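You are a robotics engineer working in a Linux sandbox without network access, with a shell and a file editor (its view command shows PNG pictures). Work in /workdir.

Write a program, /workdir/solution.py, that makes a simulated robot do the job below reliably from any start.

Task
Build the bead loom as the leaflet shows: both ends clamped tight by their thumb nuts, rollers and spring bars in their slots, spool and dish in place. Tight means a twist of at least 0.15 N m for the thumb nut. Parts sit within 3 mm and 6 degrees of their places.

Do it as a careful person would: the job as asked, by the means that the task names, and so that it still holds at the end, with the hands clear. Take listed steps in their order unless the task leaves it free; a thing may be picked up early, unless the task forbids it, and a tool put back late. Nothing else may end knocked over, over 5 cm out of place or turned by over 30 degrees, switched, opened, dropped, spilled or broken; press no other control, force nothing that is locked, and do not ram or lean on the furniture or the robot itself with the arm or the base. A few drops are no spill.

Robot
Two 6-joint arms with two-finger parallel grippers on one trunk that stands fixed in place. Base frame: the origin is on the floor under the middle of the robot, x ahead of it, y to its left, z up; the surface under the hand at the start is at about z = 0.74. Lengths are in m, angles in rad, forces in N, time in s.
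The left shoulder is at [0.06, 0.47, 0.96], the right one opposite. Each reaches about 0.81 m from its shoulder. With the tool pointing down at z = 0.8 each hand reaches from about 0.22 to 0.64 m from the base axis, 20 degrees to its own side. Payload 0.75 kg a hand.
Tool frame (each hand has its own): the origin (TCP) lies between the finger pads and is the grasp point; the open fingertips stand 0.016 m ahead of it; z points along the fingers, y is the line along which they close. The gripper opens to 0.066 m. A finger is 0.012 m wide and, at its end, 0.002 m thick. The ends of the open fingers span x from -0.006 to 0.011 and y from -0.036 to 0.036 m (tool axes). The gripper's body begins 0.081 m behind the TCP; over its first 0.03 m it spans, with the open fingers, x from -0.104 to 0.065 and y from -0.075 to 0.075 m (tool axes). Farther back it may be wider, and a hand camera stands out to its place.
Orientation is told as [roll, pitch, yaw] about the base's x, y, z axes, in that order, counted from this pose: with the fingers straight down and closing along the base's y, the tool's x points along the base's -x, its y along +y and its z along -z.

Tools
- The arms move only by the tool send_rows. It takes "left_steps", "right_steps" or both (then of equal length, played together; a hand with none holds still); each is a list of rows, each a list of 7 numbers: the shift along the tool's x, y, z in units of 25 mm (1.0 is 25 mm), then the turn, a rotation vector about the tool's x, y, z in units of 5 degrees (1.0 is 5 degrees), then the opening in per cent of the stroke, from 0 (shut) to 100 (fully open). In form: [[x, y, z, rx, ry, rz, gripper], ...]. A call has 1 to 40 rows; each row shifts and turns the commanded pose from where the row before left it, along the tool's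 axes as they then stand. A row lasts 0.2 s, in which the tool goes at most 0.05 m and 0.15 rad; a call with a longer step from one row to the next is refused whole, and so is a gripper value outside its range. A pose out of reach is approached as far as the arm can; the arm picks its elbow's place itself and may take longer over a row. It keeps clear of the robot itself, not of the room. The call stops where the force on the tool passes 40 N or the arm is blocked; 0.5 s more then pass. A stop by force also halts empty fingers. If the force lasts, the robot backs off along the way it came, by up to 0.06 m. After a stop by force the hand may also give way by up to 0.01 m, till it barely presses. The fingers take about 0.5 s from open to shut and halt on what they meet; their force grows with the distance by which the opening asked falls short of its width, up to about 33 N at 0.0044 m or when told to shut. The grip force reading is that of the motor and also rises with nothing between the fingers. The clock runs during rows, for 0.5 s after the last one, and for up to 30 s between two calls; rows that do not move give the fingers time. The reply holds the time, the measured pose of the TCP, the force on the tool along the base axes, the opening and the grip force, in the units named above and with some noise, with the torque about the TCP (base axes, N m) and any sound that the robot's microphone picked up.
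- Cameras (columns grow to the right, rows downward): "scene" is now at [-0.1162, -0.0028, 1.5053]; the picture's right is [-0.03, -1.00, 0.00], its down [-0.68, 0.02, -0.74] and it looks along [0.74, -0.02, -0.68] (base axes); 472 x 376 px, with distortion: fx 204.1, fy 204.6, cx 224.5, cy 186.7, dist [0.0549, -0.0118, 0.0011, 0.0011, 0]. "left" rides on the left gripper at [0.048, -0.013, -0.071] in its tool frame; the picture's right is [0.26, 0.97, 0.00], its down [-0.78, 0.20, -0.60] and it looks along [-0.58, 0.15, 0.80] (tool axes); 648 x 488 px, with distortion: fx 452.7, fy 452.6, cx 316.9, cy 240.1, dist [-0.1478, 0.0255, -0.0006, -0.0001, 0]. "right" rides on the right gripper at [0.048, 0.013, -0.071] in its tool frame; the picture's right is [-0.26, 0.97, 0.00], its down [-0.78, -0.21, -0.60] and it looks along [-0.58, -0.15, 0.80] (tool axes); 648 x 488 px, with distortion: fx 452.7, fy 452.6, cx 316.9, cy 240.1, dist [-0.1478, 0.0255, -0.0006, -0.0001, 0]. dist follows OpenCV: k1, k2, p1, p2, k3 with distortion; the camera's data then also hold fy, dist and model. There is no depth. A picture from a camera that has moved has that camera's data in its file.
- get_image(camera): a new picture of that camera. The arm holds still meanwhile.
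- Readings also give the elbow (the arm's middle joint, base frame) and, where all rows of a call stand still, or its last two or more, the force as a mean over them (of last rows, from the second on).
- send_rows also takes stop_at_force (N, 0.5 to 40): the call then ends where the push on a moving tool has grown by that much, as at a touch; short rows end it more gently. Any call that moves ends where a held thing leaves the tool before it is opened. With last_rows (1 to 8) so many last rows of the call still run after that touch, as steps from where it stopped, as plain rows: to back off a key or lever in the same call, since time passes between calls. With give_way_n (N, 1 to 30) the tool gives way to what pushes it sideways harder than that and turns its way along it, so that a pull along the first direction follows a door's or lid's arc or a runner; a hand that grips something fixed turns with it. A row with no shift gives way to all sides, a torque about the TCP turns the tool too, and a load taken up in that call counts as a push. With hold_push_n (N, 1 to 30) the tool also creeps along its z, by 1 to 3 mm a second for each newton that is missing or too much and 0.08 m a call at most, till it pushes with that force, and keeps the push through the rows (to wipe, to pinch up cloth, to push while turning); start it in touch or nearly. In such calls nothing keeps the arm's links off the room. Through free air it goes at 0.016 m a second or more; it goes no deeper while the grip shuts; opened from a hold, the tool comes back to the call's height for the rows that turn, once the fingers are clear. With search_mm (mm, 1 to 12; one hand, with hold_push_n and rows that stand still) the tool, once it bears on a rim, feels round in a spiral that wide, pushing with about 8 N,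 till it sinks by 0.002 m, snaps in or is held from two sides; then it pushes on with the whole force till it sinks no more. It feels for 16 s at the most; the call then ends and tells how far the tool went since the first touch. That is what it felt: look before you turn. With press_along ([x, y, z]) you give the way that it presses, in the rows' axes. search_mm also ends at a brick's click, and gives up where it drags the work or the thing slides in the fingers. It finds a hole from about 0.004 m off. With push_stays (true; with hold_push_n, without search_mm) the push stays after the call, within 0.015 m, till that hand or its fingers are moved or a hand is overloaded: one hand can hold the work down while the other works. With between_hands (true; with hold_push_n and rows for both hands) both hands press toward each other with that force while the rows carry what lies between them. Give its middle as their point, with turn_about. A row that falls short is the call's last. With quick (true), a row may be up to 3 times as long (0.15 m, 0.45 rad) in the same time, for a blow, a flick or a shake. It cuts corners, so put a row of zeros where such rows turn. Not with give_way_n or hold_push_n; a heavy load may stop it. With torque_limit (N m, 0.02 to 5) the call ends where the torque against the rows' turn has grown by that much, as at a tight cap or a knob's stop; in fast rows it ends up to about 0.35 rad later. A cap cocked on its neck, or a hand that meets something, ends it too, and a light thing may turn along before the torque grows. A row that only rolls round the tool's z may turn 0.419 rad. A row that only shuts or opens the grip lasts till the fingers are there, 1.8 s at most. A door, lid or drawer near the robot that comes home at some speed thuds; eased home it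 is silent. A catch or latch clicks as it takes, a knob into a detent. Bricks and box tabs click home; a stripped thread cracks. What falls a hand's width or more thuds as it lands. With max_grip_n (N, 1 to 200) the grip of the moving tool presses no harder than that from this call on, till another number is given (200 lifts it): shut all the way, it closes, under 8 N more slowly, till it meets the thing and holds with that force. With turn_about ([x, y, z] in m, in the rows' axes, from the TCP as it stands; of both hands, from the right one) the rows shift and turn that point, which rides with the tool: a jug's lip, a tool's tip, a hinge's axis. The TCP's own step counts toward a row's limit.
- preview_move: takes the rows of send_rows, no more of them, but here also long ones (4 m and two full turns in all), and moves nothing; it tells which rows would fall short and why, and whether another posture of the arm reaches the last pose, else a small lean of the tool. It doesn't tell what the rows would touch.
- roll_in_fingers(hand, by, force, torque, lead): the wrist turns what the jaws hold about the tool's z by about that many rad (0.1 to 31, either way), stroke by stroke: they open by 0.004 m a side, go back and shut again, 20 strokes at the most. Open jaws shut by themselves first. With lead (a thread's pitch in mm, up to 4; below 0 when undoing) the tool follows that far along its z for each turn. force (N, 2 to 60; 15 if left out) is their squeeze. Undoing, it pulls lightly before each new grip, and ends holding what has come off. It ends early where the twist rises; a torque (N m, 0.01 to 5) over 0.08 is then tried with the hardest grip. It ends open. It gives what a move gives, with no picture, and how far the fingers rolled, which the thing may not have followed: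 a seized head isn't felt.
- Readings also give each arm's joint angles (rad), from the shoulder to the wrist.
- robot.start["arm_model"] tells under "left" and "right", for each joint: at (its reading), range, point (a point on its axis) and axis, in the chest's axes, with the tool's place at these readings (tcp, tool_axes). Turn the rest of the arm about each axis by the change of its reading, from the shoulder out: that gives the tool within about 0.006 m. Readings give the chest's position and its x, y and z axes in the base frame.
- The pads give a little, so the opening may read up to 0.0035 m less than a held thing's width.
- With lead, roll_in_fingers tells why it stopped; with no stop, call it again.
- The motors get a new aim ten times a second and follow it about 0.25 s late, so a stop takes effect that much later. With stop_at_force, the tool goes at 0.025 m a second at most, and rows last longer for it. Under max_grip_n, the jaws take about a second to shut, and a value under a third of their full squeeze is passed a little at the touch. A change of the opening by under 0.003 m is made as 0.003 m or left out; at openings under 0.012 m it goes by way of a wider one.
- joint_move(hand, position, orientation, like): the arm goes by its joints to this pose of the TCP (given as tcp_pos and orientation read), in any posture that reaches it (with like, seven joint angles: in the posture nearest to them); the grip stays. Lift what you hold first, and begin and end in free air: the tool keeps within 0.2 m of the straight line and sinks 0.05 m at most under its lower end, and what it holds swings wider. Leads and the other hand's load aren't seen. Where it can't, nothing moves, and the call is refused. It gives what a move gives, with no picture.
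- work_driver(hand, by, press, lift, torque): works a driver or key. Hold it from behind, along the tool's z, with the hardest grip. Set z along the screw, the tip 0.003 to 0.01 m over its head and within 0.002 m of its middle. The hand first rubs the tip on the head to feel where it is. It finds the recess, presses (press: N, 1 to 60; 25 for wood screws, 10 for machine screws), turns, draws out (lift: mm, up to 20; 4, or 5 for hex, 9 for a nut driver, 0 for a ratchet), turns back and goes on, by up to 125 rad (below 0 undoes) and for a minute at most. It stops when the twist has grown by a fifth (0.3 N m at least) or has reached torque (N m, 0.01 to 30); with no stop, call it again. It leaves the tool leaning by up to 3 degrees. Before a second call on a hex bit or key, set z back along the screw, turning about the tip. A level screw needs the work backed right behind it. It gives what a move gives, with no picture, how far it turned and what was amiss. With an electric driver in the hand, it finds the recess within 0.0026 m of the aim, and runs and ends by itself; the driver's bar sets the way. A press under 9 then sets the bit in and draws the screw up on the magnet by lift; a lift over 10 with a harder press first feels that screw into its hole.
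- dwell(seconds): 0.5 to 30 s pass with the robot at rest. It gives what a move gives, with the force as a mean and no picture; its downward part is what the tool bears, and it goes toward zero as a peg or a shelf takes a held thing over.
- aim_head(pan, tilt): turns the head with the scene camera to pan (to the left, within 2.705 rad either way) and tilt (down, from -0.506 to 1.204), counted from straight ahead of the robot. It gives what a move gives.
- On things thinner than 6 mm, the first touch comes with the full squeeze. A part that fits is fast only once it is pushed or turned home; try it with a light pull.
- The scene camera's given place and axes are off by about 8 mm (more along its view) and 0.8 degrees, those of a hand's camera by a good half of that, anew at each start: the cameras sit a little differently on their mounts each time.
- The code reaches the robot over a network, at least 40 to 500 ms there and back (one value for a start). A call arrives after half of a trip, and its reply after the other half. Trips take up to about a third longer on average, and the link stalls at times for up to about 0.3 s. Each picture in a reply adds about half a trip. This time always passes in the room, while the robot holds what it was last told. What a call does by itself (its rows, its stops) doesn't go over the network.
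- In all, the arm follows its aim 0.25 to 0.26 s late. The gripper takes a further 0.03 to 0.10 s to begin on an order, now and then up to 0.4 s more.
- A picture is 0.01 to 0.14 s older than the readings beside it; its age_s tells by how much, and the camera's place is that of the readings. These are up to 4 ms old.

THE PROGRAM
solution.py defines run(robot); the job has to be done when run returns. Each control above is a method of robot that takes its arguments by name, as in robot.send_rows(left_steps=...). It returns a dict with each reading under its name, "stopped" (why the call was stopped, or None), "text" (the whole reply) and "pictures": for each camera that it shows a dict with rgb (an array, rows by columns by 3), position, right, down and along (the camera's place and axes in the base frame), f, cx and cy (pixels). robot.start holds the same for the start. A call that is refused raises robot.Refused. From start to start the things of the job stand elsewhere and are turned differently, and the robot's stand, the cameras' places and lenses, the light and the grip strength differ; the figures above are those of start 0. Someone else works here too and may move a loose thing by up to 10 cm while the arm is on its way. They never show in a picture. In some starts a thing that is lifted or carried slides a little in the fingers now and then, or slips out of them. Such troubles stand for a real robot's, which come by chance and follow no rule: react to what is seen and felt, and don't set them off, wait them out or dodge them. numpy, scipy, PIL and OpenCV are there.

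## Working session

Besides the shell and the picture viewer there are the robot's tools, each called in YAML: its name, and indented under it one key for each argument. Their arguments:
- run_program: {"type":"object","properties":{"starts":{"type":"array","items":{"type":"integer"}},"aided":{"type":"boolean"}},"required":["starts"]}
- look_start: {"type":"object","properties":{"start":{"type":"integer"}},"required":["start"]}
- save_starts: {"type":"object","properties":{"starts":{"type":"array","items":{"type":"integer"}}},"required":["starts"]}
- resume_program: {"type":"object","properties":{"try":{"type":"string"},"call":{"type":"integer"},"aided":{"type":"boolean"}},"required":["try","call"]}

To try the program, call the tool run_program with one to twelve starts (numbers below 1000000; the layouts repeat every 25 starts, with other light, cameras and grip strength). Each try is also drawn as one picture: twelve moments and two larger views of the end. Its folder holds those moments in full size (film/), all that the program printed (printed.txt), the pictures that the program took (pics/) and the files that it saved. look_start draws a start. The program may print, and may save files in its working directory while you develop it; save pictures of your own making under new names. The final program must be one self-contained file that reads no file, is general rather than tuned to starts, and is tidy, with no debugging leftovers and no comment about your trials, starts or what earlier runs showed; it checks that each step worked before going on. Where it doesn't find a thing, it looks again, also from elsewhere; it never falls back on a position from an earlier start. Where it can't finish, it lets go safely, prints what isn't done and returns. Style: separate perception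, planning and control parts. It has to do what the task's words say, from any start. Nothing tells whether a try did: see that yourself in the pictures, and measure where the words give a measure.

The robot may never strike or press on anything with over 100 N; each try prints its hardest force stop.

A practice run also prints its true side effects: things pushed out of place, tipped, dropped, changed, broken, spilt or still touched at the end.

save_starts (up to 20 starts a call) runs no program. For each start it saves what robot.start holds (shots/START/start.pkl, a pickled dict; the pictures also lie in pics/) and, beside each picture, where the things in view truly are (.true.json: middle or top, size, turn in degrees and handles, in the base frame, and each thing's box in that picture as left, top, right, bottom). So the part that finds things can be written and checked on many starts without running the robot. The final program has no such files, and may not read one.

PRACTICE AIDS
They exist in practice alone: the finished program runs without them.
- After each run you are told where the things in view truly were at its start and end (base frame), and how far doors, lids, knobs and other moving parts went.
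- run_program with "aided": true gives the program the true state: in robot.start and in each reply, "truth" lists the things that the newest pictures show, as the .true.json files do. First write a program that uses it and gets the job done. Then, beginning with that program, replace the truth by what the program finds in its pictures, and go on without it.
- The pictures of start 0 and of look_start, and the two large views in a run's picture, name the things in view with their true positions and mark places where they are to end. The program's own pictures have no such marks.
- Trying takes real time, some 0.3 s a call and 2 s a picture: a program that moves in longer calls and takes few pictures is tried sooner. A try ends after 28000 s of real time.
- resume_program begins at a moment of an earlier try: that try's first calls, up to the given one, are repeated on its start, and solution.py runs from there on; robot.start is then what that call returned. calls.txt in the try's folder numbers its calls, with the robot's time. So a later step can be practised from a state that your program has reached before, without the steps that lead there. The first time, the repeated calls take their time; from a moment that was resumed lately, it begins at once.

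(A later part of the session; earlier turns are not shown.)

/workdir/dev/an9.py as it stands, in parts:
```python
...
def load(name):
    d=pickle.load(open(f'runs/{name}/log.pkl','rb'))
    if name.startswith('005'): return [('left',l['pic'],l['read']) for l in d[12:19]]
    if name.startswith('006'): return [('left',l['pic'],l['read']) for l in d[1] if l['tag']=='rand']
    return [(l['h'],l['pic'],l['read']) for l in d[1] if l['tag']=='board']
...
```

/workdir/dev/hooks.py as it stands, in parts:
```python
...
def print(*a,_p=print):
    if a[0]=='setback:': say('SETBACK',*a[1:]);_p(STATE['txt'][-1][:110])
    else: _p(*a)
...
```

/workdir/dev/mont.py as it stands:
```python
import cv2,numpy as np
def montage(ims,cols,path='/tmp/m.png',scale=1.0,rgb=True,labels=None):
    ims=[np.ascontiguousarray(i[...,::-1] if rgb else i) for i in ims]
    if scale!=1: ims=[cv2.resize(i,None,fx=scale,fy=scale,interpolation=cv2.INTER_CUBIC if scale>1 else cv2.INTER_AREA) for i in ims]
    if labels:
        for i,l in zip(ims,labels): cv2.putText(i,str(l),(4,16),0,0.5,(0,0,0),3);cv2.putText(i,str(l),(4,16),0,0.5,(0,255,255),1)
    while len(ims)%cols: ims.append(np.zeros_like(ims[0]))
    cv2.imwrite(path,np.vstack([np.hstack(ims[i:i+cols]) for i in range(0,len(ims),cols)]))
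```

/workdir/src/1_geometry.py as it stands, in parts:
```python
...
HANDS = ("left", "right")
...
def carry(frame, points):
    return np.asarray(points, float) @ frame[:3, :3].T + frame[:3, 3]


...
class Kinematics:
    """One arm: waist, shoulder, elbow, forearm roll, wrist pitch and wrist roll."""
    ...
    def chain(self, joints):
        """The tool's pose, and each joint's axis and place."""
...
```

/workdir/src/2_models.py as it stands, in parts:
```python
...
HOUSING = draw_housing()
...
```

```bash
cd /workdir; cat src/3_perception.py | sed -n 331,650p; ls runs/041_start217/pics | grep png | tr '\n' ' '; cat dev/multi.py
```

```text
        for sighting in sightings:
            arm, (x, y, yaw) = calibrations[sighting.hand], places[sighting.key]
            error = sighting.weight @ offset(level(x, y, sighting.height, yaw),
                                             arm.tool(sighting.joints) @ arm.mount @ sighting.seen)
            errors.append(error / (1 + error @ error / 40) ** 0.35)
        return np.concatenate(errors)

    start = [calibrations[hand].scaled for hand in HANDS]
    start += [np.r_[frame[:2, 3] / MM, yaw_of(frame) / DEG] for frame in keys.values()]
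    solution = least_squares(misfits, np.concatenate(start), method="lm")
    return np.linalg.norm(misfits(solution.x)[2 * count:].reshape(-1, 6), axis=1)


def blobs(view, mask, height, least_area):
    """The middles, on a level plane, of the patches of a mask that cover at least that area."""
    mask = cv2.morphologyEx(mask.astype(np.uint8), cv2.MORPH_OPEN, np.ones((3, 3), np.uint8))
    _, labels, stats, _ = cv2.connectedComponentsWithStats(mask)
    found = []
    for label in np.flatnonzero(stats[1:, cv2.CC_STAT_AREA] > 40) + 1:
        places = view.ground(np.argwhere(labels == label)[:, ::-1], height)
        ranges = np.linalg.norm(places - view.camera[:3, 3], axis=1)
        near = (ranges < 0.6) & (np.abs(places[:, 1]) < 0.62) & (places[:, 0] > 0.12)
        places, areas = places[near], (ranges[near] / view.focal) ** 2
        if areas.sum() > least_area:
            found.append((areas.sum(), np.average(places, 0, areas)))
    return [middle for _, middle in sorted(found, key=lambda blob: -blob[0])]


class Clutter:
    """A map of where things that are larger than the parts, and not of the job, stand on the table."""

    CELL, ORIGIN, CELLS = 0.01, np.array([0.1, -0.7]), (100, 140)

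    def __init__(self):
        grid = np.indices(self.CELLS).transpose(1, 2, 0) * self.CELL + self.ORIGIN
        self.points = np.dstack([grid, np.full(self.CELLS, TABLE)])
        self.distances = 0.66 - grid[..., 0]

    def learn(self, views, things):
        bare, covered = np.zeros(self.CELLS, bool), np.zeros(self.CELLS, bool)
        for view in views:
            unexplained = view.clear.copy()
            for thing in things:
                unexplained &= ~view.silhouette(thing.shape, thing.frame, 8)
            pixels = view.pixels(self.points)
            seen = view.look_up(unexplained, pixels)
            table = view.look_up(cv2.blur(view.paint("table"), (5, 5)), pixels)
            bare |= seen & (table > 0.5)
            covered |= seen & (table < 0.1) & (self.points[..., 0] > 0.3)
        unknown = cv2.morphologyEx((covered & ~bare).astype(np.uint8), cv2.MORPH_OPEN, np.ones((3, 3), np.uint8))
        _, labels, stats, _ = cv2.connectedComponentsWithStats(unknown)
        unknown[stats[labels, cv2.CC_STAT_AREA] < 150] = 0
        outside, inside = (cv2.distanceTransform(mask, cv2.DIST_L2, 5) for mask in (1 - unknown, unknown))
        self.distances = np.minimum(outside - inside - 0.5, 30) * self.CELL

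    def gap(self, points):
        """The distance from unknown things, which are taken to lean away like the leaflet."""
        index = np.clip(np.round((points[..., :2] - self.ORIGIN) / self.CELL), 0, np.subtract(self.CELLS, 1))
        return self.distances[index[..., 0].astype(int), index[..., 1].astype(int)] + 0.3 * (points[..., 2] - TABLE)


# The paint that shows each kind up, how high it lies, and the least area worth a fit.
SIGNS = {"board": ("walnut", 0.02, 8e-3), "rack": ("teal", 0.016, 1.5e-4), "end": ("beech", 0.02, 1.5e-3),
         "nut": ("brass", 0.01, 1.5e-4), "spool": ("yarn", 0.017, 1e-4), "dish": ("china", 0.014, 5e-4),
         "roller": ("teal", 0.009, 2e-4), "bar": ("steel", 0.006, 1e-4)}
# The least merit of a fit that counts.
GOOD = {"board": 0.6, "loom": 0.45, "rack": 0.42, "end": 0.5, "nut": 0.5, "spool": 0.5, "dish": 0.5,
        "roller": 0.45, "bar": 0.45}


class World:
    """What is known of the things, and how pictures update it."""

    def __init__(self):
        self.things, self.lost, self.seats, self.clutter = [], [], [], Clutter()

    def all(self, kind):
        return [thing for thing in self.things if thing.kind == kind]

    @property
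    def board(self):
        return self.all("board")[0]

    def loose(self, kind):
        return [thing for thing in self.all(kind) if not thing.placed]

    def seated(self, kind):
        return [thing for thing in self.all(kind) if thing.placed]

    def open_seats(self, kind):
        hosts, taken = self.all("board") + self.seated("end"), [thing.seat for thing in self.things]
        return [seat for seat in self.seats if seat.kind == kind and seat.host in hosts and seat not in taken]

    def lose(self, thing):
        thing.seat, thing.moves = None, thing.moves + 1
        self.lost.append([thing] + self.riders(thing))
        self.things = [other for other in self.things if other not in self.lost[-1]]

    def sought(self, kind):
        return next((group[0] for group in self.lost if group[0].kind == kind), None)

    def add(self, kind, frame, height=TABLE):
        thing = self.sought(kind)
        if thing:
            self.things += self.lost.pop([group[0] for group in self.lost].index(thing))
            self.move(thing, frame)
            thing.height = height
            return thing
        thing = Thing(kind, frame, height)
        self.things.append(thing)
        if kind in ("board", "end"):
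            self.seats += seats_on(thing)
        return thing

    def riders(self, host):
        """The things that sit on this one, directly or not."""
        direct = [thing for thing in self.things if thing.seat and thing.seat.host is host]
        return direct + [rider for thing in direct for rider in self.riders(thing)]

    def move(self, thing, frame):
        """Moves a thing, and with it all that it is assembled with."""
        change = pose(turn(offset(thing.frame, frame)[3:]), frame[:3, 3]) @ shift(*-thing.frame[:3, 3])
        while thing.seat:
            thing = thing.seat.host
        for moved in [thing] + self.riders(thing):
            moved.frame = change @ moved.frame

    def missing(self, kind):
        return PARTS.get(kind, 1) - len(self.all(kind))

    def mounted(self, host):
        return [end for end in sum(self.lost, self.things) if end.kind == "end" and end.seat and end.seat.host is host]

    def fitter(self, view, kind, thing=None, held=False):
        """Fits a thing past all the others; the board is fitted as one piece with its mounted ends."""
        ends = self.mounted(thing)
        shape = draw_loom(tuple(sorted(int(end.seat.local[0, 3] < 0) for end in ends))) if ends else SHAPES[kind]
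        others = [(other.shape, other.frame) for other in self.things if other is not thing and other not in ends]
        return Fitter(view, shape, others, held)

    def track(self, view, thing, sideways=2 * MM, yaw=2 * DEG, slack=1.5):
        """Refits a resting thing near its last pose; True if it is seen there."""
        guess = resting(raised(levelled(thing), thing.height - thing.frame[2, 3]), sideways, yaw, slack)
        good = GOOD["loom" if thing.kind == "board" else thing.kind]
        match = self.fitter(view, thing.kind, thing).match(guess, enough=good + 0.25)
        if match.merit < good:
            return False
        self.move(thing, match.frame)
        return True

    def follow(self, view, thing):
        """Tracks a thing that may have been nudged; True if it is seen."""
        if self.track(view, thing, 3 * MM, 2 * DEG):
            return True
        if thing.kind == "end" and thing.placed:
            return self.follow(view, self.board)
        seen = self.track(view, thing, 12 * MM, 15 * DEG, 3)
        if seen:
            self.track(view, thing, 5 * MM, 2 * DEG)
        return seen

    def track_held(self, view, thing, slack=1.0):
        """Refits a thing between the fingers; True if it is seen there."""
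        guess = Guess(thing.frame, slack * np.array([1.5, 0.5, 1.5]) * MM, slack * np.array([1, 2.5, 1]) * DEG,
                      view.tool[:3, :3])
        match = self.fitter(view, thing.kind, thing, held=True).match(guess, enough=0.8)
        if match.merit < GOOD[thing.kind] - 0.1:
            return False
        thing.frame = match.frame
        return True

    def unmoved(self, view, thing):
        """Whether a thing still shows where it is known to be, under the open fingers."""
        match = self.fitter(view, thing.kind, thing, held=True).match(Guess(thing.frame, 2 * MM, DEG), tries=1, enough=0.3)
        return match.merit > 0.3 and distance(match.frame, thing.frame) < 5 * MM

    def on_pin(self, views, nut):
        """Whether most views show brass in a nut's place, be it straight or cocked."""
        frame = raised(nut.seat.frame, nut.seat.floor)
        return np.median([self.fitter(view, "nut", nut).painted(frame) for view in views]) > 0.4

    def fit_seat(self, view, seat, thing=None):
        """The pose of a part that is seen within 3 mm and 6 degrees of its seat, or else None."""
        rest = raised(seat.frame, 0 if thing and thing.tight else seat.floor / 2)
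        guess = Guess(rest, (MM, MM, 4 * MM), (2 * DEG, 2 * DEG, 2 * DEG))
        match = self.fitter(view, seat.kind, thing).match(guess, tries=2, enough=GOOD[seat.kind] + 0.1)
        error = offset(rest, match.frame)
        near = np.linalg.norm(error[:3]) < 3 * MM + rest[2, 3] - seat.frame[2, 3] and np.linalg.norm(error[3:]) < 6 * DEG
        return match.frame if near and match.merit > GOOD[seat.kind] else None

    def follow_nut(self, view, nut):
        """Refits the loom round the nut between the fingers. Gives the nut's height over its seat,
        which is endless if it isn't seen to sit straight, or None if the loom isn't seen."""
        loom = self.fitter(view, "board", self.board).match(resting(levelled(self.board), 4 * MM, 4 * DEG), enough=0.45)
        if loom.merit < 0.3:
            return None
        self.move(self.board, raised(loom.frame, TABLE - loom.frame[2, 3]))
        guess = Guess(raised(nut.frame, nut.seat.floor / 2), (2 * MM, 2 * MM, 2 * MM), 0.5 * DEG)
        match = self.fitter(view, "nut", nut, held=True).match(guess, enough=GOOD["nut"])
        if match.merit < GOOD["nut"] - 0.1:
            return np.inf
        step = offset(nut.frame, match.frame)
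        self.move(nut, shift(*step[:2], 0) @ nut.frame)
        return step[2]

    def discover(self, view, kind, slack=1.5):
        """Looks all over a view for things of a kind that stand upright on the table and aren't known yet."""
        shape, sought, (paint, height, area) = SHAPES[kind], self.sought(kind), SIGNS[kind]
        mask = (view.paint(shape.paints[0] if sought else paint) > 0.5) & view.clear
        for thing in self.things:
            mask &= ~view.silhouette(thing.shape, thing.frame, 5)
        fitter, matches = self.fitter(view, kind, sought), []
        yaw, sight = 0.01 if kind in ROUND else np.pi, 0.35 if sought else 0.6
        for middle in [middle for middle in blobs(view, mask, TABLE + height, area) if on_table(view, shape, middle)][:5]:
            guess = resting(level(*(middle - shape.middle)[:2], TABLE), min(0.4 * shape.radius, 0.04), yaw, slack)
            first = fitter.match(guess, tries=3 if kind in ROUND else 6, enough=0.8)
            matches += [first] + [fitter.match(resting(first.frame @ change, 5 * MM, 3 * DEG, slack), tries=0)
                                  for change in MIX_UPS.get(kind, ())]
        heading, good = sought.frame[:3, 0] if sought else np.zeros(3), GOOD["loom" if self.mounted(sought) else kind]
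        for match in sorted(matches, key=lambda match: -match.merit - 0.05 * heading @ match.frame[:3, 0]):
            apart = all(distance(match.frame, other.frame) > shape.radius for other in self.all(kind))
            apart &= all(board.shape.gap(carry(inverse(board.frame), match.frame[:3, 3])) > MM for board in self.all("board"))
            if self.missing(kind) and apart and match.merit > good and match.sight > sight:
                self.add(kind, match.frame)

    def gap(self, points):
        """How far points are from the table and the known things."""
        gaps = [thing.shape.gap(carry(inverse(thing.frame), points)) for thing in self.things]
        return np.min(gaps + [points[:, 2] - TABLE], 0)

    def hints(self, view, kind):
        """Where patches of a part's paint that no known thing explains lie, on the table or on things."""
        paint, height, area = SIGNS[kind]
        mask = (view.paint(paint) > 0.5) & view.clear
        for thing in self.things:
            mask &= ~view.silhouette(thing.shape, thing.frame, 3) | (view.paint(paint) > view.paint(thing.shape.paints[0]))
        rays = [np.linspace(view.camera[:3, 3], middle, 200) for middle in blobs(view, mask, TABLE + height, area)]
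        points = [ray[np.argmax(self.gap(ray) < height + MM)] for ray in rays]
        return [point for point in points if self.clutter.gap(point) > 0][:5]

    def landed(self, shape, frame, eye):
        """The nearest pose along the line of sight at which a shape rests on something, or None."""
        way = unit(carry(frame, shape.middle) - eye)
        steps = np.arange(-30, 31)[:, None] * MM * way
        free = np.array([self.gap(carry(frame, shape.probes[::2]) + step).min() > -2 * MM for step in steps])
        stops = steps[:-1][free[:-1] & ~free[1:]]
        return shift(*min(stops, key=np.linalg.norm) + 1.5 * MM * way / way[2]) @ frame if len(stops) else None

    def locate(self, views, kind, point):
        """The pose of a part that lies anyhow near a point, or None if most views don't show one.
        Of the poses in which it rests on something, the one that explains most edges wins."""
        shape, fitters, starts, best = SHAPES[kind], [self.fitter(view, kind) for view in views], [], (0, None)
        for lie, fitter in itertools.product(LIES[kind], fitters):
            match = fitter.match(Guess(shift(*point) @ lie @ shift(*-shape.middle), 9 * MM, 12 * DEG), tries=2)
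            if abs((lie[:3, :3] @ shape.axis - match.frame[:3, :3] @ shape.axis)[2]) < 0.75:
                starts.append((match, fitter))
        for start, first in sorted(starts, key=lambda pair: -pair[0].merit)[:3 * len(views)]:
            for frame, tilt, worth in ((flattened(shape, start.frame), 0.3 * DEG, 1), (start.frame, 8 * DEG, 0.75)):
                frame = self.landed(shape, frame, first.view.camera[:3, 3])
                if frame is None:
                    continue
                guess = Guess(frame, (4 * MM, 4 * MM, 0.3 * MM), (tilt, tilt, 5 * DEG))
                for fitter in sorted(fitters, key=lambda fitter: fitter is not first):
                    guess.narrow(fitter.refine(guess.frame, guess, (9, 6, 4, 3, 2)), 0.8 * GOOD[kind])
                checks = [fitter.refine(guess.frame, Guess(guess.frame, 0.5 * MM, DEG), (4, 3, 2)) for fitter in fitters]
                evidence = worth * sum(check.count * max(0, check.edges - 0.4) for check in checks)
                if evidence > best[0] and np.median([check.merit for check in checks]) > 0.9 * GOOD[kind]:
                    best = evidence, guess.frame
        return best[1]

    def read_rack(self, view):
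        """Finds the rods that lie in the rack's slots."""
        for rack, x in itertools.product(self.all("rack"), RACK_SLOTS):
            for kind, height in (("roller", 16 * MM), ("bar", 15 * MM)):
                frame = rack.frame @ level(x * MM, 0, height, np.pi / 2)
                taken = any(distance(frame, rod.frame) < 0.015 for rod in self.things if rod.kind in RODS)
                if self.missing(kind) and not taken:
                    match = self.fitter(view, kind).match(resting(frame, 1.5 * MM, 1.5 * DEG), tries=2, enough=0.6)
                    if match.merit > GOOD[kind] and match.paint > 0.3 and match.sight > 0.6:
                        rod = self.add(kind, match.frame, TABLE + height)
                        rod.seat = Seat(kind, rack, inverse(rack.frame) @ rod.frame, 12 * MM)

    def read_seats(self, view, kind):
        """Finds missing parts that sit in their seats after all."""
        for seat in self.open_seats(kind):
            if self.missing(kind):
                self.track(view, seat.host)
                if self.fit_seat(view, seat) is not None:
                    self.put(self.add(kind, seat.frame), seat)

    def put(self, thing, seat):
        thing.frame, thing.height, thing.twists, thing.goes = seat.frame, seat.frame[2, 3], [], 0
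        thing.seat = seat if seat.host else None


def flattened(shape, frame):
    """The pose turned so that the shape's axis is upright or level, whichever is nearer."""
    axis = frame[:3, :3] @ shape.axis
    hinge = np.cross(axis, unit(axis * (Z if abs(axis[2]) > 0.7 else X + Y)))
    return nudge(frame, np.r_[0, 0, 0, unit(hinge) * np.arcsin(np.linalg.norm(hinge))])


def levelled(thing):
    """The pose of a resting thing, or of a seat, without the slight tilt that a fit leaves."""
    frame = thing.frame
    if thing.kind in RODS:
        frame = level(*frame[:3, 3], yaw_of(frame)) @ spin(-np.arcsin(frame[2, 0]) * Y)
    flat = flattened(SHAPES[thing.kind], frame)
    return flat if np.linalg.norm(offset(frame, flat)) < 4 * DEG else frame


def on_table(view, shape, middle):
    """Whether bare table shows around a thing, as it doesn't around a drawing in the leaflet."""
    angles = np.arange(36) * 10 * DEG
    ring = middle * [1, 1, 0] + TABLE * Z
    pixels = view.pixels(ring + 1.2 * shape.radius * np.c_[np.cos(angles), np.sin(angles), 0 * angles])
    clear = view.look_up(view.clear, pixels)
    return clear.sum() > 5 and view.look_up(view.paint("table"), pixels[clear]).mean() > 0.2
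000_left.png 000_right.png 000_scene.png 007_left.png 009_left.png 012_left.png 014_left.png 016_left.png 019_left.png 021_left.png 024_left.png 026_left.png 028_left.png 031_left.png 033_left.png 036_left.png 040_right.png 043_right.png 046_right.png 048_right.png 051_right.png 053_right.png 056_right.png 058_right.png 060_right.png 063_right.png 067_left.png 070_left.png 087_left.png 090_left.png 093_left.png 096_left.png 098_left.png 101_left.png 104_left.png 106_left.png 109_left.png 111_left.png 113_left.png 117_right.png 119_right.png 121_right.png 124_right.png 126_right.png 128_right.png 136_left.png 139_left.png 141_left.png 144_left.png 146_left.png 149_left.png 151_left.png 153_left.png 156_left.png 158_left.png 160_left.png 164_right.png 166_right.png 168_right.png 170_right.png 173_right.png 175_right.png 182_left.png 185_left.png 187_left.png 190_left.png 192_left.png 194_left.png 196_left.png 199_left.png 206_left.png 209_left.png 211_left.png 213_left.png 216_left.png 218_left.png 220_left.png 222_left.png 230_left.png 232_left.png 235_left.png 237_left.png 239_left.png 241_left.png 244_left.png 246_left.png 253_left.png 256_left.png 258_left.png 261_left.png 264_left.png 266_left.png 268_left.png 270_left.png 277_left.png 280_left.png 282_left.png 284_left.png 286_left.png 288_left.png 291_left.png 298_left.png 300_left.png 302_left.png 304_left.png 307_left.png 309_left.png 311_left.png 313_left.png 320_left.png 323_left.png 325_left.png 327_left.png 329_left.png 331_left.png 334_left.png 336_left.png 343_left.png 345_left.png 347_left.png 350_left.png 352_left.png 354_left.png 356_left.png 358_left.png """multi.py TRY:no TRY:no ...: overlays from several runs"""
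from show import *
ims=[];lab=[];sc=1
for a in sys.argv[1:]:
    if a[0]=='x': sc=float(a[1:]);continue
    t,ns=a.split(':');d,L=loadrun(t)
    for no in map(int,ns.split(',')):
        E=[e for e in L if e['tag']=='fit' and e['no']==no];v=getview(d,no,E[0] if E else None);im=np.uint8(np.clip(cv2.resize(v.image,None,fx=sc,fy=sc,interpolation=cv2.INTER_CUBIC),0,255))
        for e in sorted(E,key=lambda e:e['merit']):
            if e['merit']>.45 or e['merit']==max(x['merit'] for x in E if x['kind']==e['kind']):
                v.camera=e['camera'];drawfit(v,SHAPES[e['kind']],e['frame'],im,sc,(0,255,0) if e['merit']>GOOD[e['kind']] else (255,0,0),fitter_of(v,e))
        ims.append(im);lab.append(f'{t}:{no}')
n=len(ims);cols=1 if n==1 else 2 if n<=4 else 3 if n<=9 else 4
montage(ims,cols,labels=lab,scale=min(1,2100/(cols*ims[0].shape[1])))
```

```bash
cd /workdir; python - <<'EOF'
from PIL import Image,ImageDraw
d='runs/041_start217/pics/'
ns=['067','070','087','090','093','096','136','139','141','144','182','185']
W=Image.new('RGB',(4*486,3*366))
for i,n in enumerate(ns):
    im=Image.open(d+n+'_left.png').convert('RGB').resize((486,366));ImageDraw.Draw(im).text((4,4),n,fill='red');W.paste(im,(i%4*486,i//4*366))
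W.save('/tmp/m.png')
EOF
cat dev/show.py | head -50; cat runs/041_start217/pics/199_left.json; sed -n 160,175p runs/041_start217/calls.txt
```

```text
"""show.py TRY [picture numbers]: overlays of the fits"""
from lib import *
def getview(d,no,e=None):
    calls=[int(l.split()[0]) for l in open(d+'/calls.txt') if 'get_image' in l];fs=[f for f in sorted(glob.glob(f'{d}/pics/*.png'),key=lambda f:int(f.split('/')[-1].split('_')[0])) if '/000_' not in f]
    f=fs[calls.index(no)-len(calls)];p=json.load(open(f[:-4]+'.json'));p['rgb']=cv2.imread(f)[...,::-1].copy();v=View(p)
    if e: v.hand=e['hand'];v.joints=e['joints'];v.tool=e['tool'];v.camera=e['camera'];v.gripper=fingers(e['width']);v.tint=e['tint'];v.clear=v.covered&~v.silhouette(v.gripper,v.tool,4)
    return v
def fitter_of(v,e): return Fitter(v,SHAPES[e['kind']],[(SHAPES[k],T) for k,T in e['blockers']],e['held'])
def guess_of(e): return Guess(e['guess'],e['spread'][:3],e['spread'][3:],e['axes'][:3,:3])
def loadrun(t):
    d=glob.glob(f'/workdir/runs/{t}*')[0];return d,pickle.load(open(d+'/log.pkl','rb'))[0]
if __name__=='__main__':
    d,L=loadrun(sys.argv[1]);F=[e for e in L if e['tag']=='fit'];args=sys.argv[2:];sc=1
    if args and args[0].startswith('x'): sc=float(args.pop(0)[1:])
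    nos=list(map(int,args)) or sorted({e['no'] for e in F});ims=[];lab=[]
    for no in nos:
        E=[e for e in F if e['no']==no];v=getview(d,no,E[0] if E else None);im=np.uint8(np.clip(cv2.resize(v.image,None,fx=sc,fy=sc,interpolation=cv2.INTER_CUBIC),0,255))
        for e in sorted(E,key=lambda e:e['merit']):
            if e['merit']>.4 or e['merit']==max(x['merit'] for x in E if x['kind']==e['kind']):
                v.camera=e['camera'];drawfit(v,SHAPES[e['kind']],e['frame'],im,sc,(0,255,0) if e['merit']>GOOD[e['kind']] else (255,0,0),fitter_of(v,e))
        ims.append(im);lab.append(no)
    n=len(ims);cols=1 if n==1 else 2 if n<=4 else 3 if n<=9 else 4 if n<=16 else 5
    montage(ims,cols,labels=lab,scale=min(1,2100/(cols*ims[0].shape[1])))
{"position": [0.2455, 0.1037, 1.0715], "right": [0.1029, -0.9845, -0.1418], "down": [-0.991, -0.1137, 0.0706], "along": [-0.0856, 0.1333, -0.9874], "f": 452.7, "cx": 316.9, "cy": 240.1, "fy": 452.6, "dist": [-0.1478, 0.0255, -0.0006, -0.0001, 0], "model": "radial", "age_s": 0.018}160 379.1 s get_image
161 386.0 s send_rows
162 386.1 s get_image
163 394.2 s send_rows
164 394.3 s get_image
165 399.6 s send_rows
166 399.6 s get_image
167 406.3 s send_rows
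168 407.1 s send_rows
169 407.9 s send_rows
170 408.7 s send_rows
171 409.5 s joint_move
172 416.8 s send_rows
173 416.9 s get_image
174 425.4 s send_rows
175 425.5 s get_image
```

View /tmp/m.png

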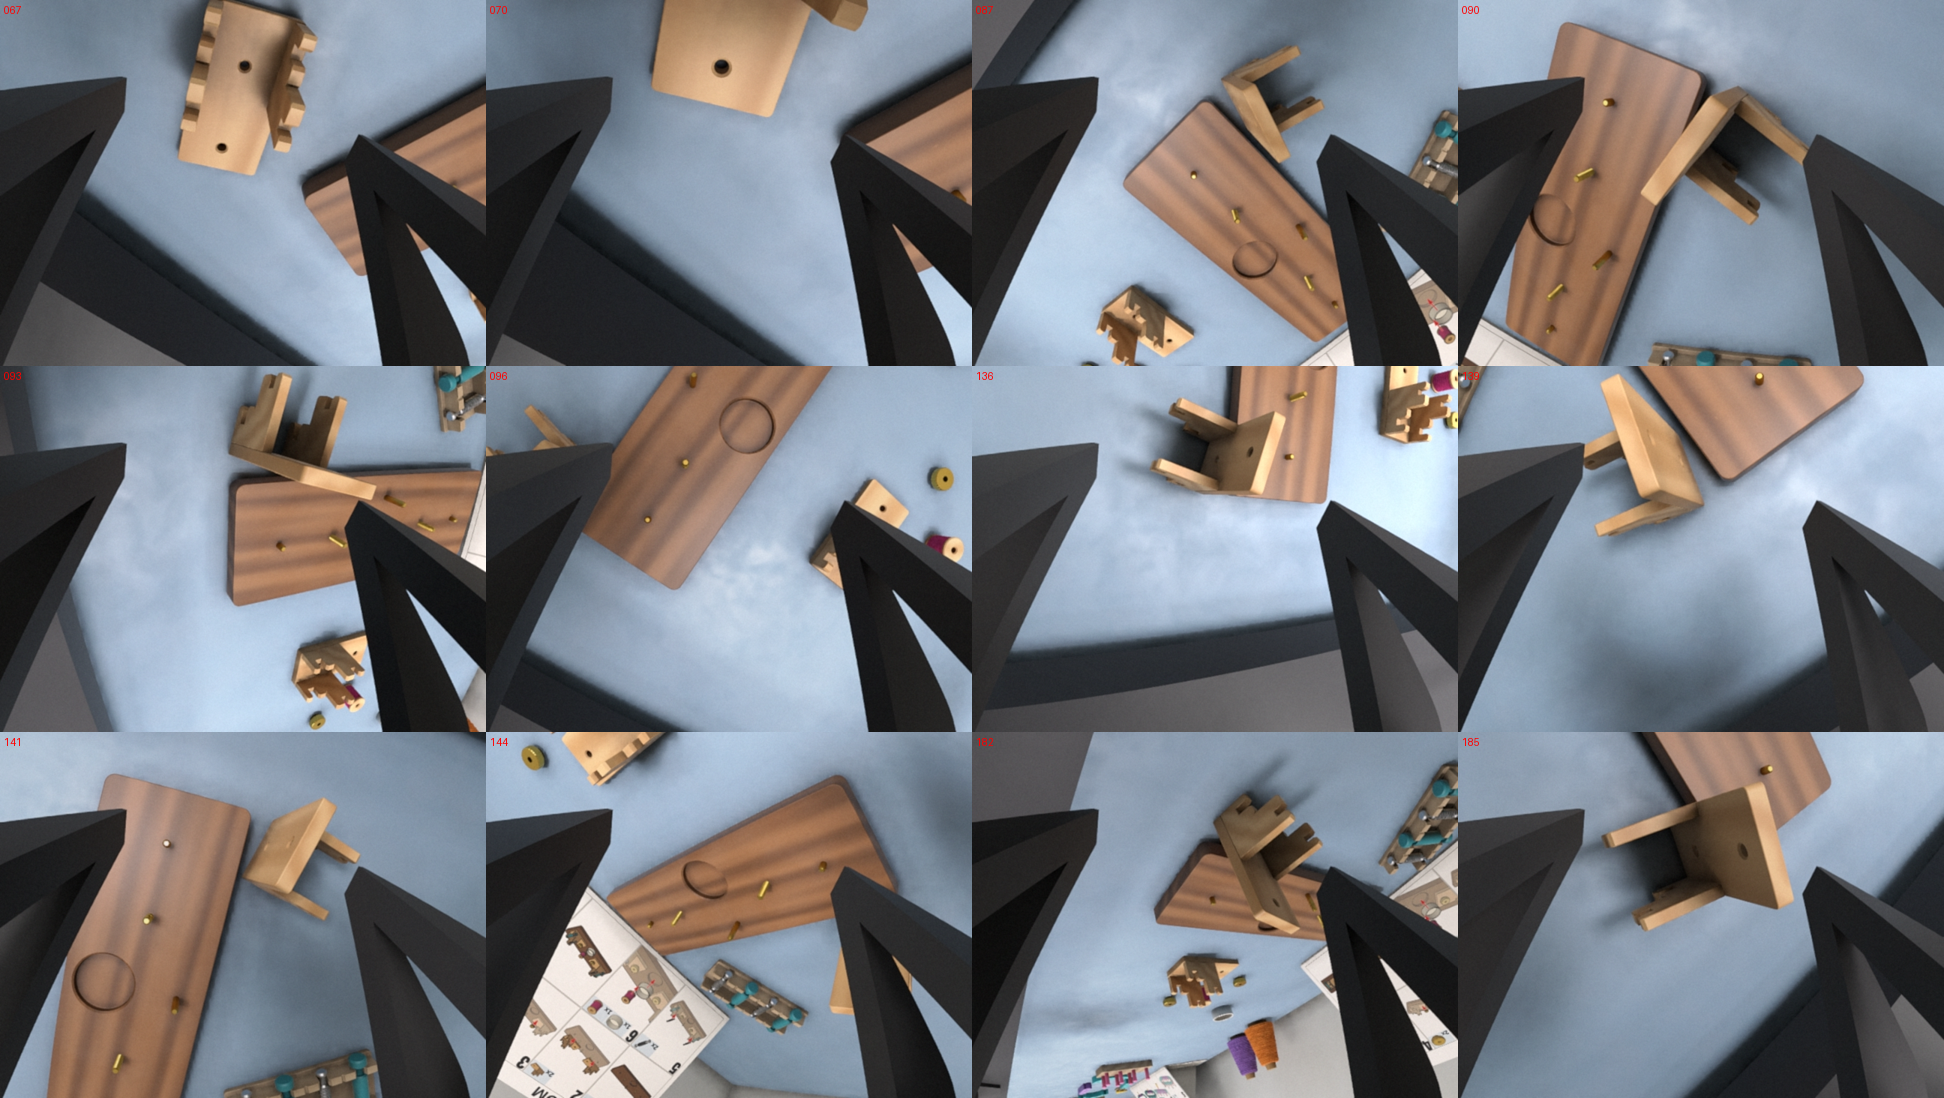

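```bash
cd /workdir; cat > solution.py <<'EOF'
def run(robot):
    s=robot.start
    print(s['text'][:900])
    for k in('arm_model',):
        if k in s: print(s[k]['left'])
    robot.get_image(camera='scene')
    robot.aim_head(pan=1.0,tilt=0.7);robot.get_image(camera='scene')
    robot.aim_head(pan=1.7,tilt=0.7);robot.get_image(camera='scene')
EOF
```

```text
(no output)
```

resume_program:
  try: "041_start217"
  call: 167

```text
start 217: the program ran to its end; ended at 410 s after 5 calls; force stops 0; side effects: none; picture: runs/042_start217/film.png
truly, at the start (base frame, m): bead loom board middle [0.48, 0.07, 0.763], turned -2.0 degrees; bead loom end middle [0.32, 0.225, 0.771], turned 39.0 degrees; warp roller middle [0.551, 0.305, 0.756], turned -65.0 degrees; spring bar middle [0.566, 0.271, 0.755], turned -65.0 degrees; bead loom end middle [0.458, -0.12, 0.771], turned 176.0 degrees; warp roller middle [0.582, 0.236, 0.756], turned -65.0 degrees; spring bar middle [0.598, 0.202, 0.755], turned -65.0 degrees; bead dish middle [0.626, -0.334, 0.751], turned -149.0 degrees; warp spool middle [0.502, -0.211, 0.757], turned 1.0 degrees; thumb nut middle [0.566, -0.169, 0.747], turned -97.0 degrees; thumb nut middle [0.452, -0.252, 0.747], turned 134.0 degrees; roller rest middle [0.575, 0.253, 0.752], turned -65.0 degrees; bead loom leaflet middle [0.775, 0.101, 0.873], turned -88.0 degrees
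truly, at the end (base frame, m): bead loom board middle [0.48, 0.07, 0.763], turned -2.0 degrees; bead loom end middle [0.351, 0.18, 0.795], turned -107.0 degrees; warp roller middle [0.551, 0.305, 0.756], turned -65.0 degrees; spring bar middle [0.566, 0.271, 0.755], turned -65.0 degrees; warp roller middle [0.582, 0.236, 0.756], turned -65.0 degrees; spring bar middle [0.598, 0.202, 0.755], turned -65.0 degrees; bead dish middle [0.626, -0.334, 0.751], turned -149.0 degrees; warp spool middle [0.502, -0.211, 0.757], turned 1.0 degrees; thumb nut middle [0.566, -0.169, 0.747], turned -97.0 degrees; thumb nut middle [0.452, -0.252, 0.747], turned 134.0 degrees
t: 406.3
left_tcp_pos: [0.1948, 0.3468, 0.9939]
left_orientation: [0.178, 0.557, -2.363]
left_ft_force: [1.3, 1.6, -3.9]
left_moment: [-0.11, -0.05, -0.09]
left_gripper_width: 0.0659
left_gripper_force: 0.1
left_joint angles: [1.365, -0.574, 0.0, 2.428, -0.567, 1.466, -0.937]
left_elbow: [0.0369, 0.581, 1.2443]
right_tcp_pos: [0.3201, -0.3851, 1.0017]
right_orientation: [-0.047, -0.014, 0.321]
right_ft_force: [0.7, 0.6, -0.6]
right_moment: [0.0, 0.03, 0.01]
right_gripper_width: 0.0659
right_gripper_force: 0.1
right_joint angles: [0.349, -0.269, 0.0, 2.054, -0.049, 1.344, 0.038]
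right_elbow: [0.0391, -0.4781, 1.265]
left joints allow a turn about the tool's z of: [2.094, -4.014]
the left upper arm leant on something, up to 36 N
chest position: [-0.0001, -0.0004, 0.9601]
chest axes: [[1.0, 0.0, 0.0001], [0.0, 1.0, 0.0003], [-0.0001, -0.0003, 1.0]]
head pan, tilt: [-0.087, 0.82]
hardest pre
{'at': [0.77405, 0.39252, 0.0, 1.37881, 0.0, 1.38876, 0.76882], 'range': [[-3.05433, 3.05433], [-1.81514, 1.22173], [0.0, 0.0], [0.03491, 3.10669], [-3.05433, 3.05433], [-1.8326, 2.19911], [-3.05433, 3.05433]], 'point': [[0.06, 0.47, -0.048], [0.06, 0.47, 0.0], [0.06, 0.47, 0.0], [0.1814, 0.3513, 0.2544], [0.3215, 0.2143, 0.2146], [0.3916, 0.1458, 0.1947], [0.3902, 0.1472, 0.09]], 'axis': [[0.0, 0.0, -1.0], [0.699, 0.7151, 0.0], [0.0, 0.0, 0.0], [0.699, 0.7151, 0.0], [-0.7008, 0.6851, 0.1991], [0.699, 0.7151, 0.0], [0.0132, -0.0129, 0.9998]], 'slides': [False, False, False, False, False, False, False], 'tcp': [0.3891, 0.1484, -0.005], 'tool_axes': [[-0.9999, 0.0044, 0.0125], [0.0045, 0.9999, 0.0128], [-0.0124, 0.0128, -0.9998]]}
```

```bash
cd /workdir; cp final_041.py solution.py; cat runs/042_start217/printed.txt | tail -3 | cut -c1-200; ls runs/042_start217/pics | tail; python - <<'EOF'
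from PIL import Image
import glob
fs=sorted(glob.glob('/workdir/runs/042_start217/pics/*scene.png'))[-3:]
ims=[Image.open(f).convert('RGB').resize((708,564)) for f in fs]
W=Image.new('RGB',(708*len(ims),564))
for i,im in enumerate(ims): W.paste(im,(708*i,0))
W.save('/tmp/m.png')
EOF
grep -h -o "the [a-z]* [a-z ]* leant on[^']*\|the [a-z]* [a-z ]* \(touched\|struck\|bumped\)[^']*" runs/*/log.txt | sed 's/up to.*//' | sort | uniq -c
```

```text
head pan, tilt: [-0.087, 0.82]
hardest pre
{'at': [0.77405, 0.39252, 0.0, 1.37881, 0.0, 1.38876, 0.76882], 'range': [[-3.05433, 3.05433], [-1.81514, 1.22173], [0.0, 0.0], [0.03491, 3.10669], [-3.05433, 3.05433], [-1.8326, 2.19911], [-3.05433, 
202_scene.json
202_scene.png
204_scene.json
204_scene.png
206_scene.json
206_scene.png
```

View /tmp/m.png

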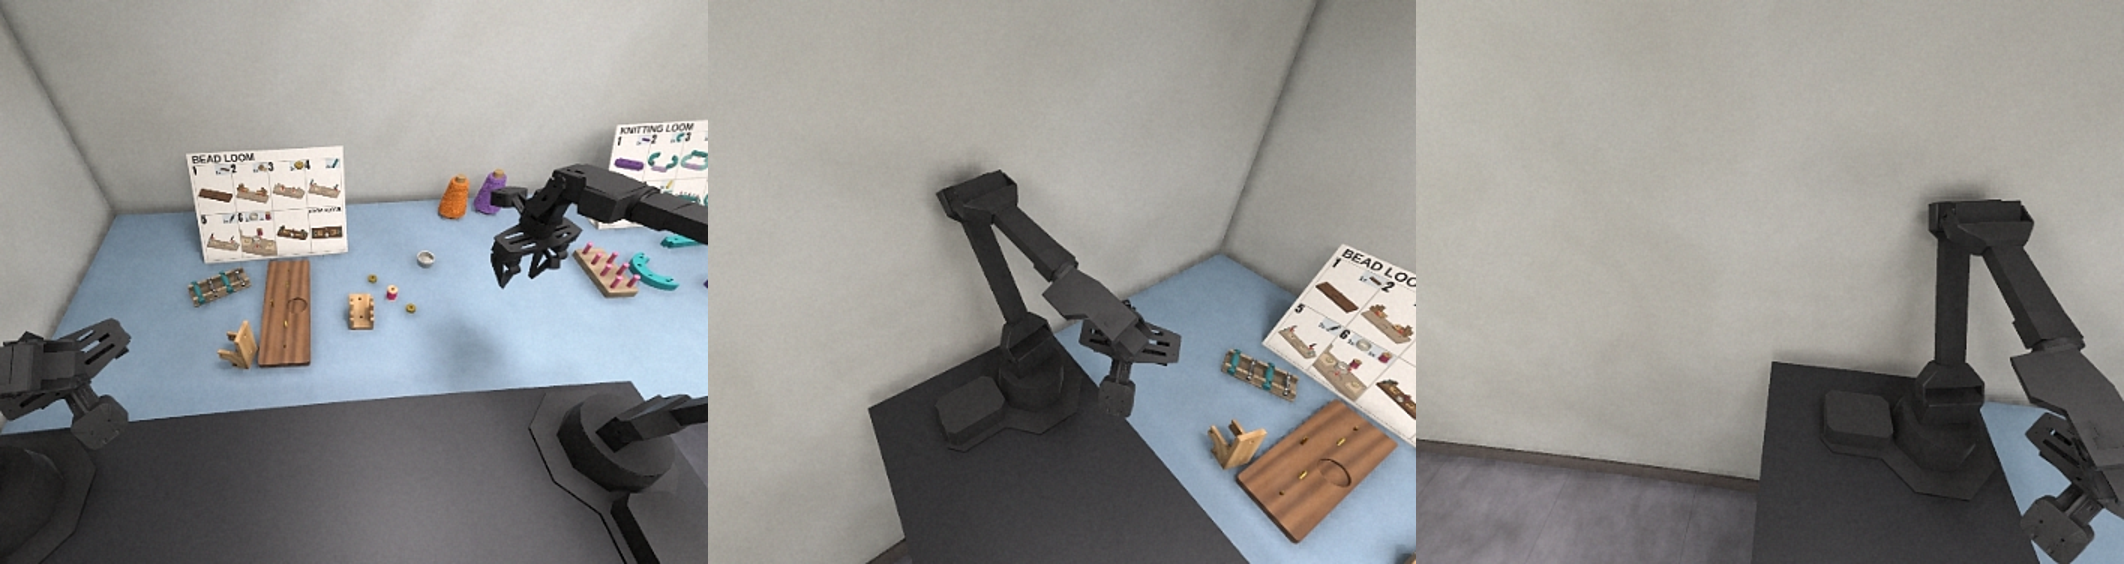

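```bash
cd /workdir/dev; ls ../shots | tr '\n' ' '; cat lib.py | head -40; cat > wall.py <<'EOF'
from lib import *
import glob,json
for d in sorted(glob.glob('/workdir/runs/04[01]_*')+glob.glob('/workdir/runs/039_*')+glob.glob('/workdir/runs/038_*')):
    f=d+'/pics/000_scene.png';p=json.load(open(f[:-4]+'.json'));im=cv2.imread(f)[...,::-1].astype(float)
    w=np.log(cv2.GaussianBlur(im,(0,0),1)+2);w=w[...,0]-w[...,2]
    K=np.array([[p['f'],0,p['cx']],[0,p['fy'],p['cy']],[0,0,1]]);R=np.array([p['right'],p['down'],p['along']]);out=[]
    for x in(0.3,0.4,0.5,0.6,0.7,0.85):
        ys=np.arange(0.3,1.0,0.005);P=np.c_[np.full(len(ys),x),ys,np.full(len(ys),.74)]
        px=cv2.projectPoints((P-p['position'])@R.T,np.zeros(3),np.zeros(3),K,np.array(p['dist'],float))[0][:,0]
        ok=(px[:,0]>0)&(px[:,0]<im.shape[1]-1)&(px[:,1]>0)&(px[:,1]<im.shape[0]-1);px=np.clip(px,0,[im.shape[1]-1,im.shape[0]-1]).round().astype(int)
        tab=np.percentile(w[150:250,100:400],15);b=(w[px[:,1],px[:,0]]<tab+0.13)&ok&(im[px[:,1],px[:,0]].mean(1)>60)
        out.append('%.2f'%ys[b].max() if b.any() else '  - ')
    print(d[-8:],*out)
EOF
python wall.py
```

```text
0 1 10 11 12 13 14 15 16 17 18 19 2 20 21 22 23 24 3 4 5 6 7 8 9 import sys,pickle,time,json,glob
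sys.path.insert(0,'/workdir/dev')
from mont import montage
for f in sorted(glob.glob('/workdir/src/[1-6]_*.py')): exec(compile(open(f).read(),f,'exec'))
np.set_printoptions(precision=2,suppress=True,linewidth=180)
LOOMS={'loom'+''.join(map(str,s)):draw_loom(s) for s in[(),(0,),(1,),(0,1)]};SHAPES.update(LOOMS);GOOD.update({k:.5 for k in LOOMS})
def reading(r,h): return pose(Rotation.from_euler('xyz',r[h+'_orientation']).as_matrix()@TOOL_DOWN,r[h+'_tcp_pos'])
def drawfit(v,shape,T,im=None,scale=1,col=(0,255,0),ft=None):
    if im is None: im=np.uint8(np.clip(cv2.resize(v.image,None,fx=scale,fy=scale,interpolation=cv2.INTER_CUBIC),0,255))
    P,A=shape.contour(carry(inverse(T),v.camera[:3,3]));W=carry(T,P);uv=v.pixels(W);d=unit(v.pixels(carry(T,P+1e-4*A))-uv)
    ok=ft.in_sight(W) if ft else v.look_up(v.covered,uv)
    for u,t in zip((uv[ok]+.5)*scale-.5,d[ok]*1.1*scale): cv2.line(im,tuple(np.int32((u-t)*16)),tuple(np.int32((u+t)*16)),col,1,cv2.LINE_AA,4)
    return im
def bundle(fitters,Ts,guesses,make,par,free,iters=3):
    from scipy.optimize import least_squares
    from scipy.spatial import cKDTree
    par=dict(par);Ts=list(Ts);nf=len(free)
    for it in range(iters):
        sh=make(**par);dsh=[make(**{**par,k:par[k]+.002}) for k in free];data=[]
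        for i,f in enumerate(fitters):
            f.shape=sh;v=f.view;Ts[i]=T=f.refine(Ts[i],guesses[i],(4,3,2)).frame;eye=carry(inverse(T),v.camera[:3,3])
            P,A=sh.contour(eye);ok=f.in_sight(carry(T,P));P,A=P[ok],A[ok];dP=[]
            for d in dsh:
                Q=d.contour(eye)[0];dd,j=cKDTree(Q).query(P);dP.append((Q[j]-P)*(dd<1e-5*5)[:,None]/.002)
            uv=v.pixels(carry(T,P));n=unit(v.pixels(carry(T,P+1e-4*A))-uv)[:,::-1]*[-1,1];off,st=v.find_edges(uv,n,4,f.paint)
            data.append((P,np.array(dP),uv+off[:,None]*n,n,np.sqrt(np.clip((st-2)/5,0,1))))
        def res(x):
            o=[x[:nf]*.3]
            for i,(P,dP,tg,n,w) in enumerate(data):
                T=nudge(Ts[i],x[nf+6*i:][:6]*1e-3);g=guesses[i]
                o+=[w*((tg-fitters[i].view.pixels(carry(T,P+np.tensordot(x[:nf],dP,1))))*n).sum(1),g.axes.T@offset(g.frame,T)/g.spread*.5]
            return np.concatenate(o)
        r=least_squares(res,np.zeros(nf+6*len(Ts)),loss='cauchy',f_scale=.6,max_nfev=20)
        for k,d in zip(free,r.x): par[k]+=d
        Ts=[nudge(T,r.x[nf+6*i:][:6]*1e-3) for i,T in enumerate(Ts)]
    print({k:round(float(x),3) for k,x in par.items()},'med %.2f'%np.median(np.abs(r.fun)))
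    return par,Ts
def mkview(pic,h,told,cal,width=.066,tint=None):
    v=View(pic);v.hand=h;v.joints=cal.kinematics.solve(v.told@inverse(told));v.place(cal,fingers(width))
    v.tint=tint or v.table_tint();return v
start104 0.76 0.76 0.75 0.75 0.75 0.75
start112 0.65 0.65 0.65 0.65 0.65 0.30
start114 0.64 0.64 0.64 0.64 0.64 0.48
start116 0.62 0.63 0.63 0.63 0.63 0.39
start118 0.67 0.67 0.67 0.67 0.66 0.66
start123 0.71 0.71 0.71 0.71 0.71 0.71
start124 0.65 0.66 0.66 0.66 0.66   - 
start125 0.62 0.61 0.62 0.61 0.61 0.52
start126 0.64 0.65 0.65 0.65 0.65 0.66
start127 0.64 0.64 0.64 0.64 0.64 0.64
start129 0.73 0.73 0.73 0.73 0.73 0.73
start130 0.65 0.65 0.64 0.64 0.64 0.54
start200 0.65 0.65 0.65 0.65 0.65 0.65
start201 0.63 0.63 0.63 0.63 0.63 0.63
start202 0.62 0.62 0.62 0.62 0.62 0.62
start203 0.65 0.65 0.65 0.65 0.65 0.53
start204 0.72 0.73 0.72 0.73 0.72   - 
start205 0.64 0.64 0.65 0.65 0.65 0.64
start206 0.62 0.62 0.62 0.62 0.62 0.62
start207 0.62 0.62 0.62 0.62 0.62 0.61
start208 0.72 0.72 0.72 0.72 0.72 0.71
start209 0.64 0.64 0.64 0.64 0.64 0.63
start210 0.63 0.62 0.63 0.63 0.62 0.53
start211 0.63 0.63 0.63 0.63 0.63 0.45
start109 0.61 0.61 0.61 0.61 0.61 0.60
start114 0.64 0.64 0.64 0.64 0.64 0.48
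start117 0.61 0.61 0.61 0.60 0.60 0.60
start127 0.64 0.64 0.64 0.64 0.64 0.64
start212 0.63 0.62 0.62 0.62 0.53   - 
start213 0.62 0.62 0.62 0.62 0.62 0.48
start214 0.63 0.63 0.63 0.63 0.52   - 
start215 0.63 0.63 0.62 0.62 0.62 0.62
start216 0.63 0.64 0.64 0.63 0.63 0.64
start217 0.63 0.63 0.63 0.63 0.64   - 
start218 0.68 0.68 0.68 0.68 0.69 0.69
start219 0.63 0.62 0.62 0.63 0.62 0.62
start220 0.60 0.60 0.60 0.60 0.60 0.47
start221 0.62 0.61 0.61 0.61 0.61   - 
start222 0.64 0.64 0.64 0.64 0.64 0.65
start223 0.70 0.70 0.70 0.70 0.70 0.70
```

```bash
cd /workdir/dev; cat > wall2.py <<'EOF'
from lib import *
import glob
rows=[]
for d in sorted(glob.glob('/workdir/runs/03[3458]_*')):
    try: L=pickle.load(open(d+'/log.pkl','rb'))[0]
    except Exception: continue
    K={h:Kinematics(h) for h in HANDS};best={}
    for e in L:
        if e['tag']=='go':
            T,ax,pl=K[e['hand']].chain(e['q']);s=1 if e['hand']=='left' else -1
            for k,v in(('elbow',s*pl[2][1]),('wrist',s*pl[4][1]),('hand',(s*carry(T,HOUSING.hull)[:,1]).max()),('back',-pl[2][0])):
                best[e['hand'][0]+k]=max(best.get(e['hand'][0]+k,(-9,0)),(v,e['n']))
    rows.append((d[-12:],best))
for k in rows[0][1]:
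    print(k,' '.join('%.3f(%s:%d)'%(b[k][0],n[-3:],b[k][1]) for n,b in sorted(rows,key=lambda r:-r[1][k][0])[:6]),'median %.3f'%np.median([b[k][0] for n,b in rows]))
EOF
python wall2.py
```

```text
relbow 0.491(116:116) 0.485(105:42) 0.484(111:209) 0.484(130:42) 0.482(108:43) 0.481(104:42) median 0.478
rwrist 0.498(111:209) 0.488(124:48) 0.433(116:48) 0.432(116:48) 0.429(t66:48) 0.419(t57:280) median 0.387
rhand 0.539(124:48) 0.496(111:209) 0.487(116:48) 0.486(116:48) 0.482(t66:48) 0.479(126:50) median 0.465
rback 0.002(116:116) -0.035(115:465) -0.037(120:535) -0.038(104:637) -0.038(123:187) -0.038(108:259) median -0.040
lelbow 0.545(t68:141) 0.539(118:66) 0.505(108:23) 0.504(123:440) 0.491(104:27) 0.487(t65:23) median 0.478
lwrist 0.564(108:23) 0.516(104:27) 0.508(t65:23) 0.498(104:27) 0.488(112:27) 0.487(t68:51) median 0.423
lhand 0.615(108:23) 0.579(104:27) 0.563(t65:23) 0.551(104:27) 0.549(t68:51) 0.548(112:27) median 0.480
lback -0.001(123:440) -0.023(126:499) -0.031(t68:53) -0.038(118:56) -0.038(124:494) -0.038(123:31) median -0.041
```

```bash
cd /workdir; grep joint_move runs/041_start221/calls.txt | tr '\n' ';'; python - <<'EOF'
from PIL import Image,ImageDraw
import glob,json
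d='runs/041_start221/'
calls=[int(l.split()[0]) for l in open(d+'calls.txt') if 'get_image' in l]
fs=[f for f in sorted(glob.glob(d+'pics/*.png'),key=lambda f:int(f.split('/')[-1].split('_')[0])) if '/000_' not in f]
P=list(zip(calls[-len(fs):],fs))[-64:-4]
P=P[::3]
W=Image.new('RGB',(5*400,4*301))
for i,(n,f) in enumerate(P):
    im=Image.open(f).convert('RGB').resize((400,301));ImageDraw.Draw(im).text((4,4),'%d %s'%(n,f[-9:-4]),fill='red');W.paste(im,(i%5*400,i//5*301))
W.save('/tmp/m.png')
EOF
```

```text
1 0.9 s joint_move;3 4.7 s joint_move;255 512.1 s joint_move;357 816.8 s joint_move;612 1224.1 s joint_move;717 1387.2 s joint_move;826 1559.0 s joint_move;
```

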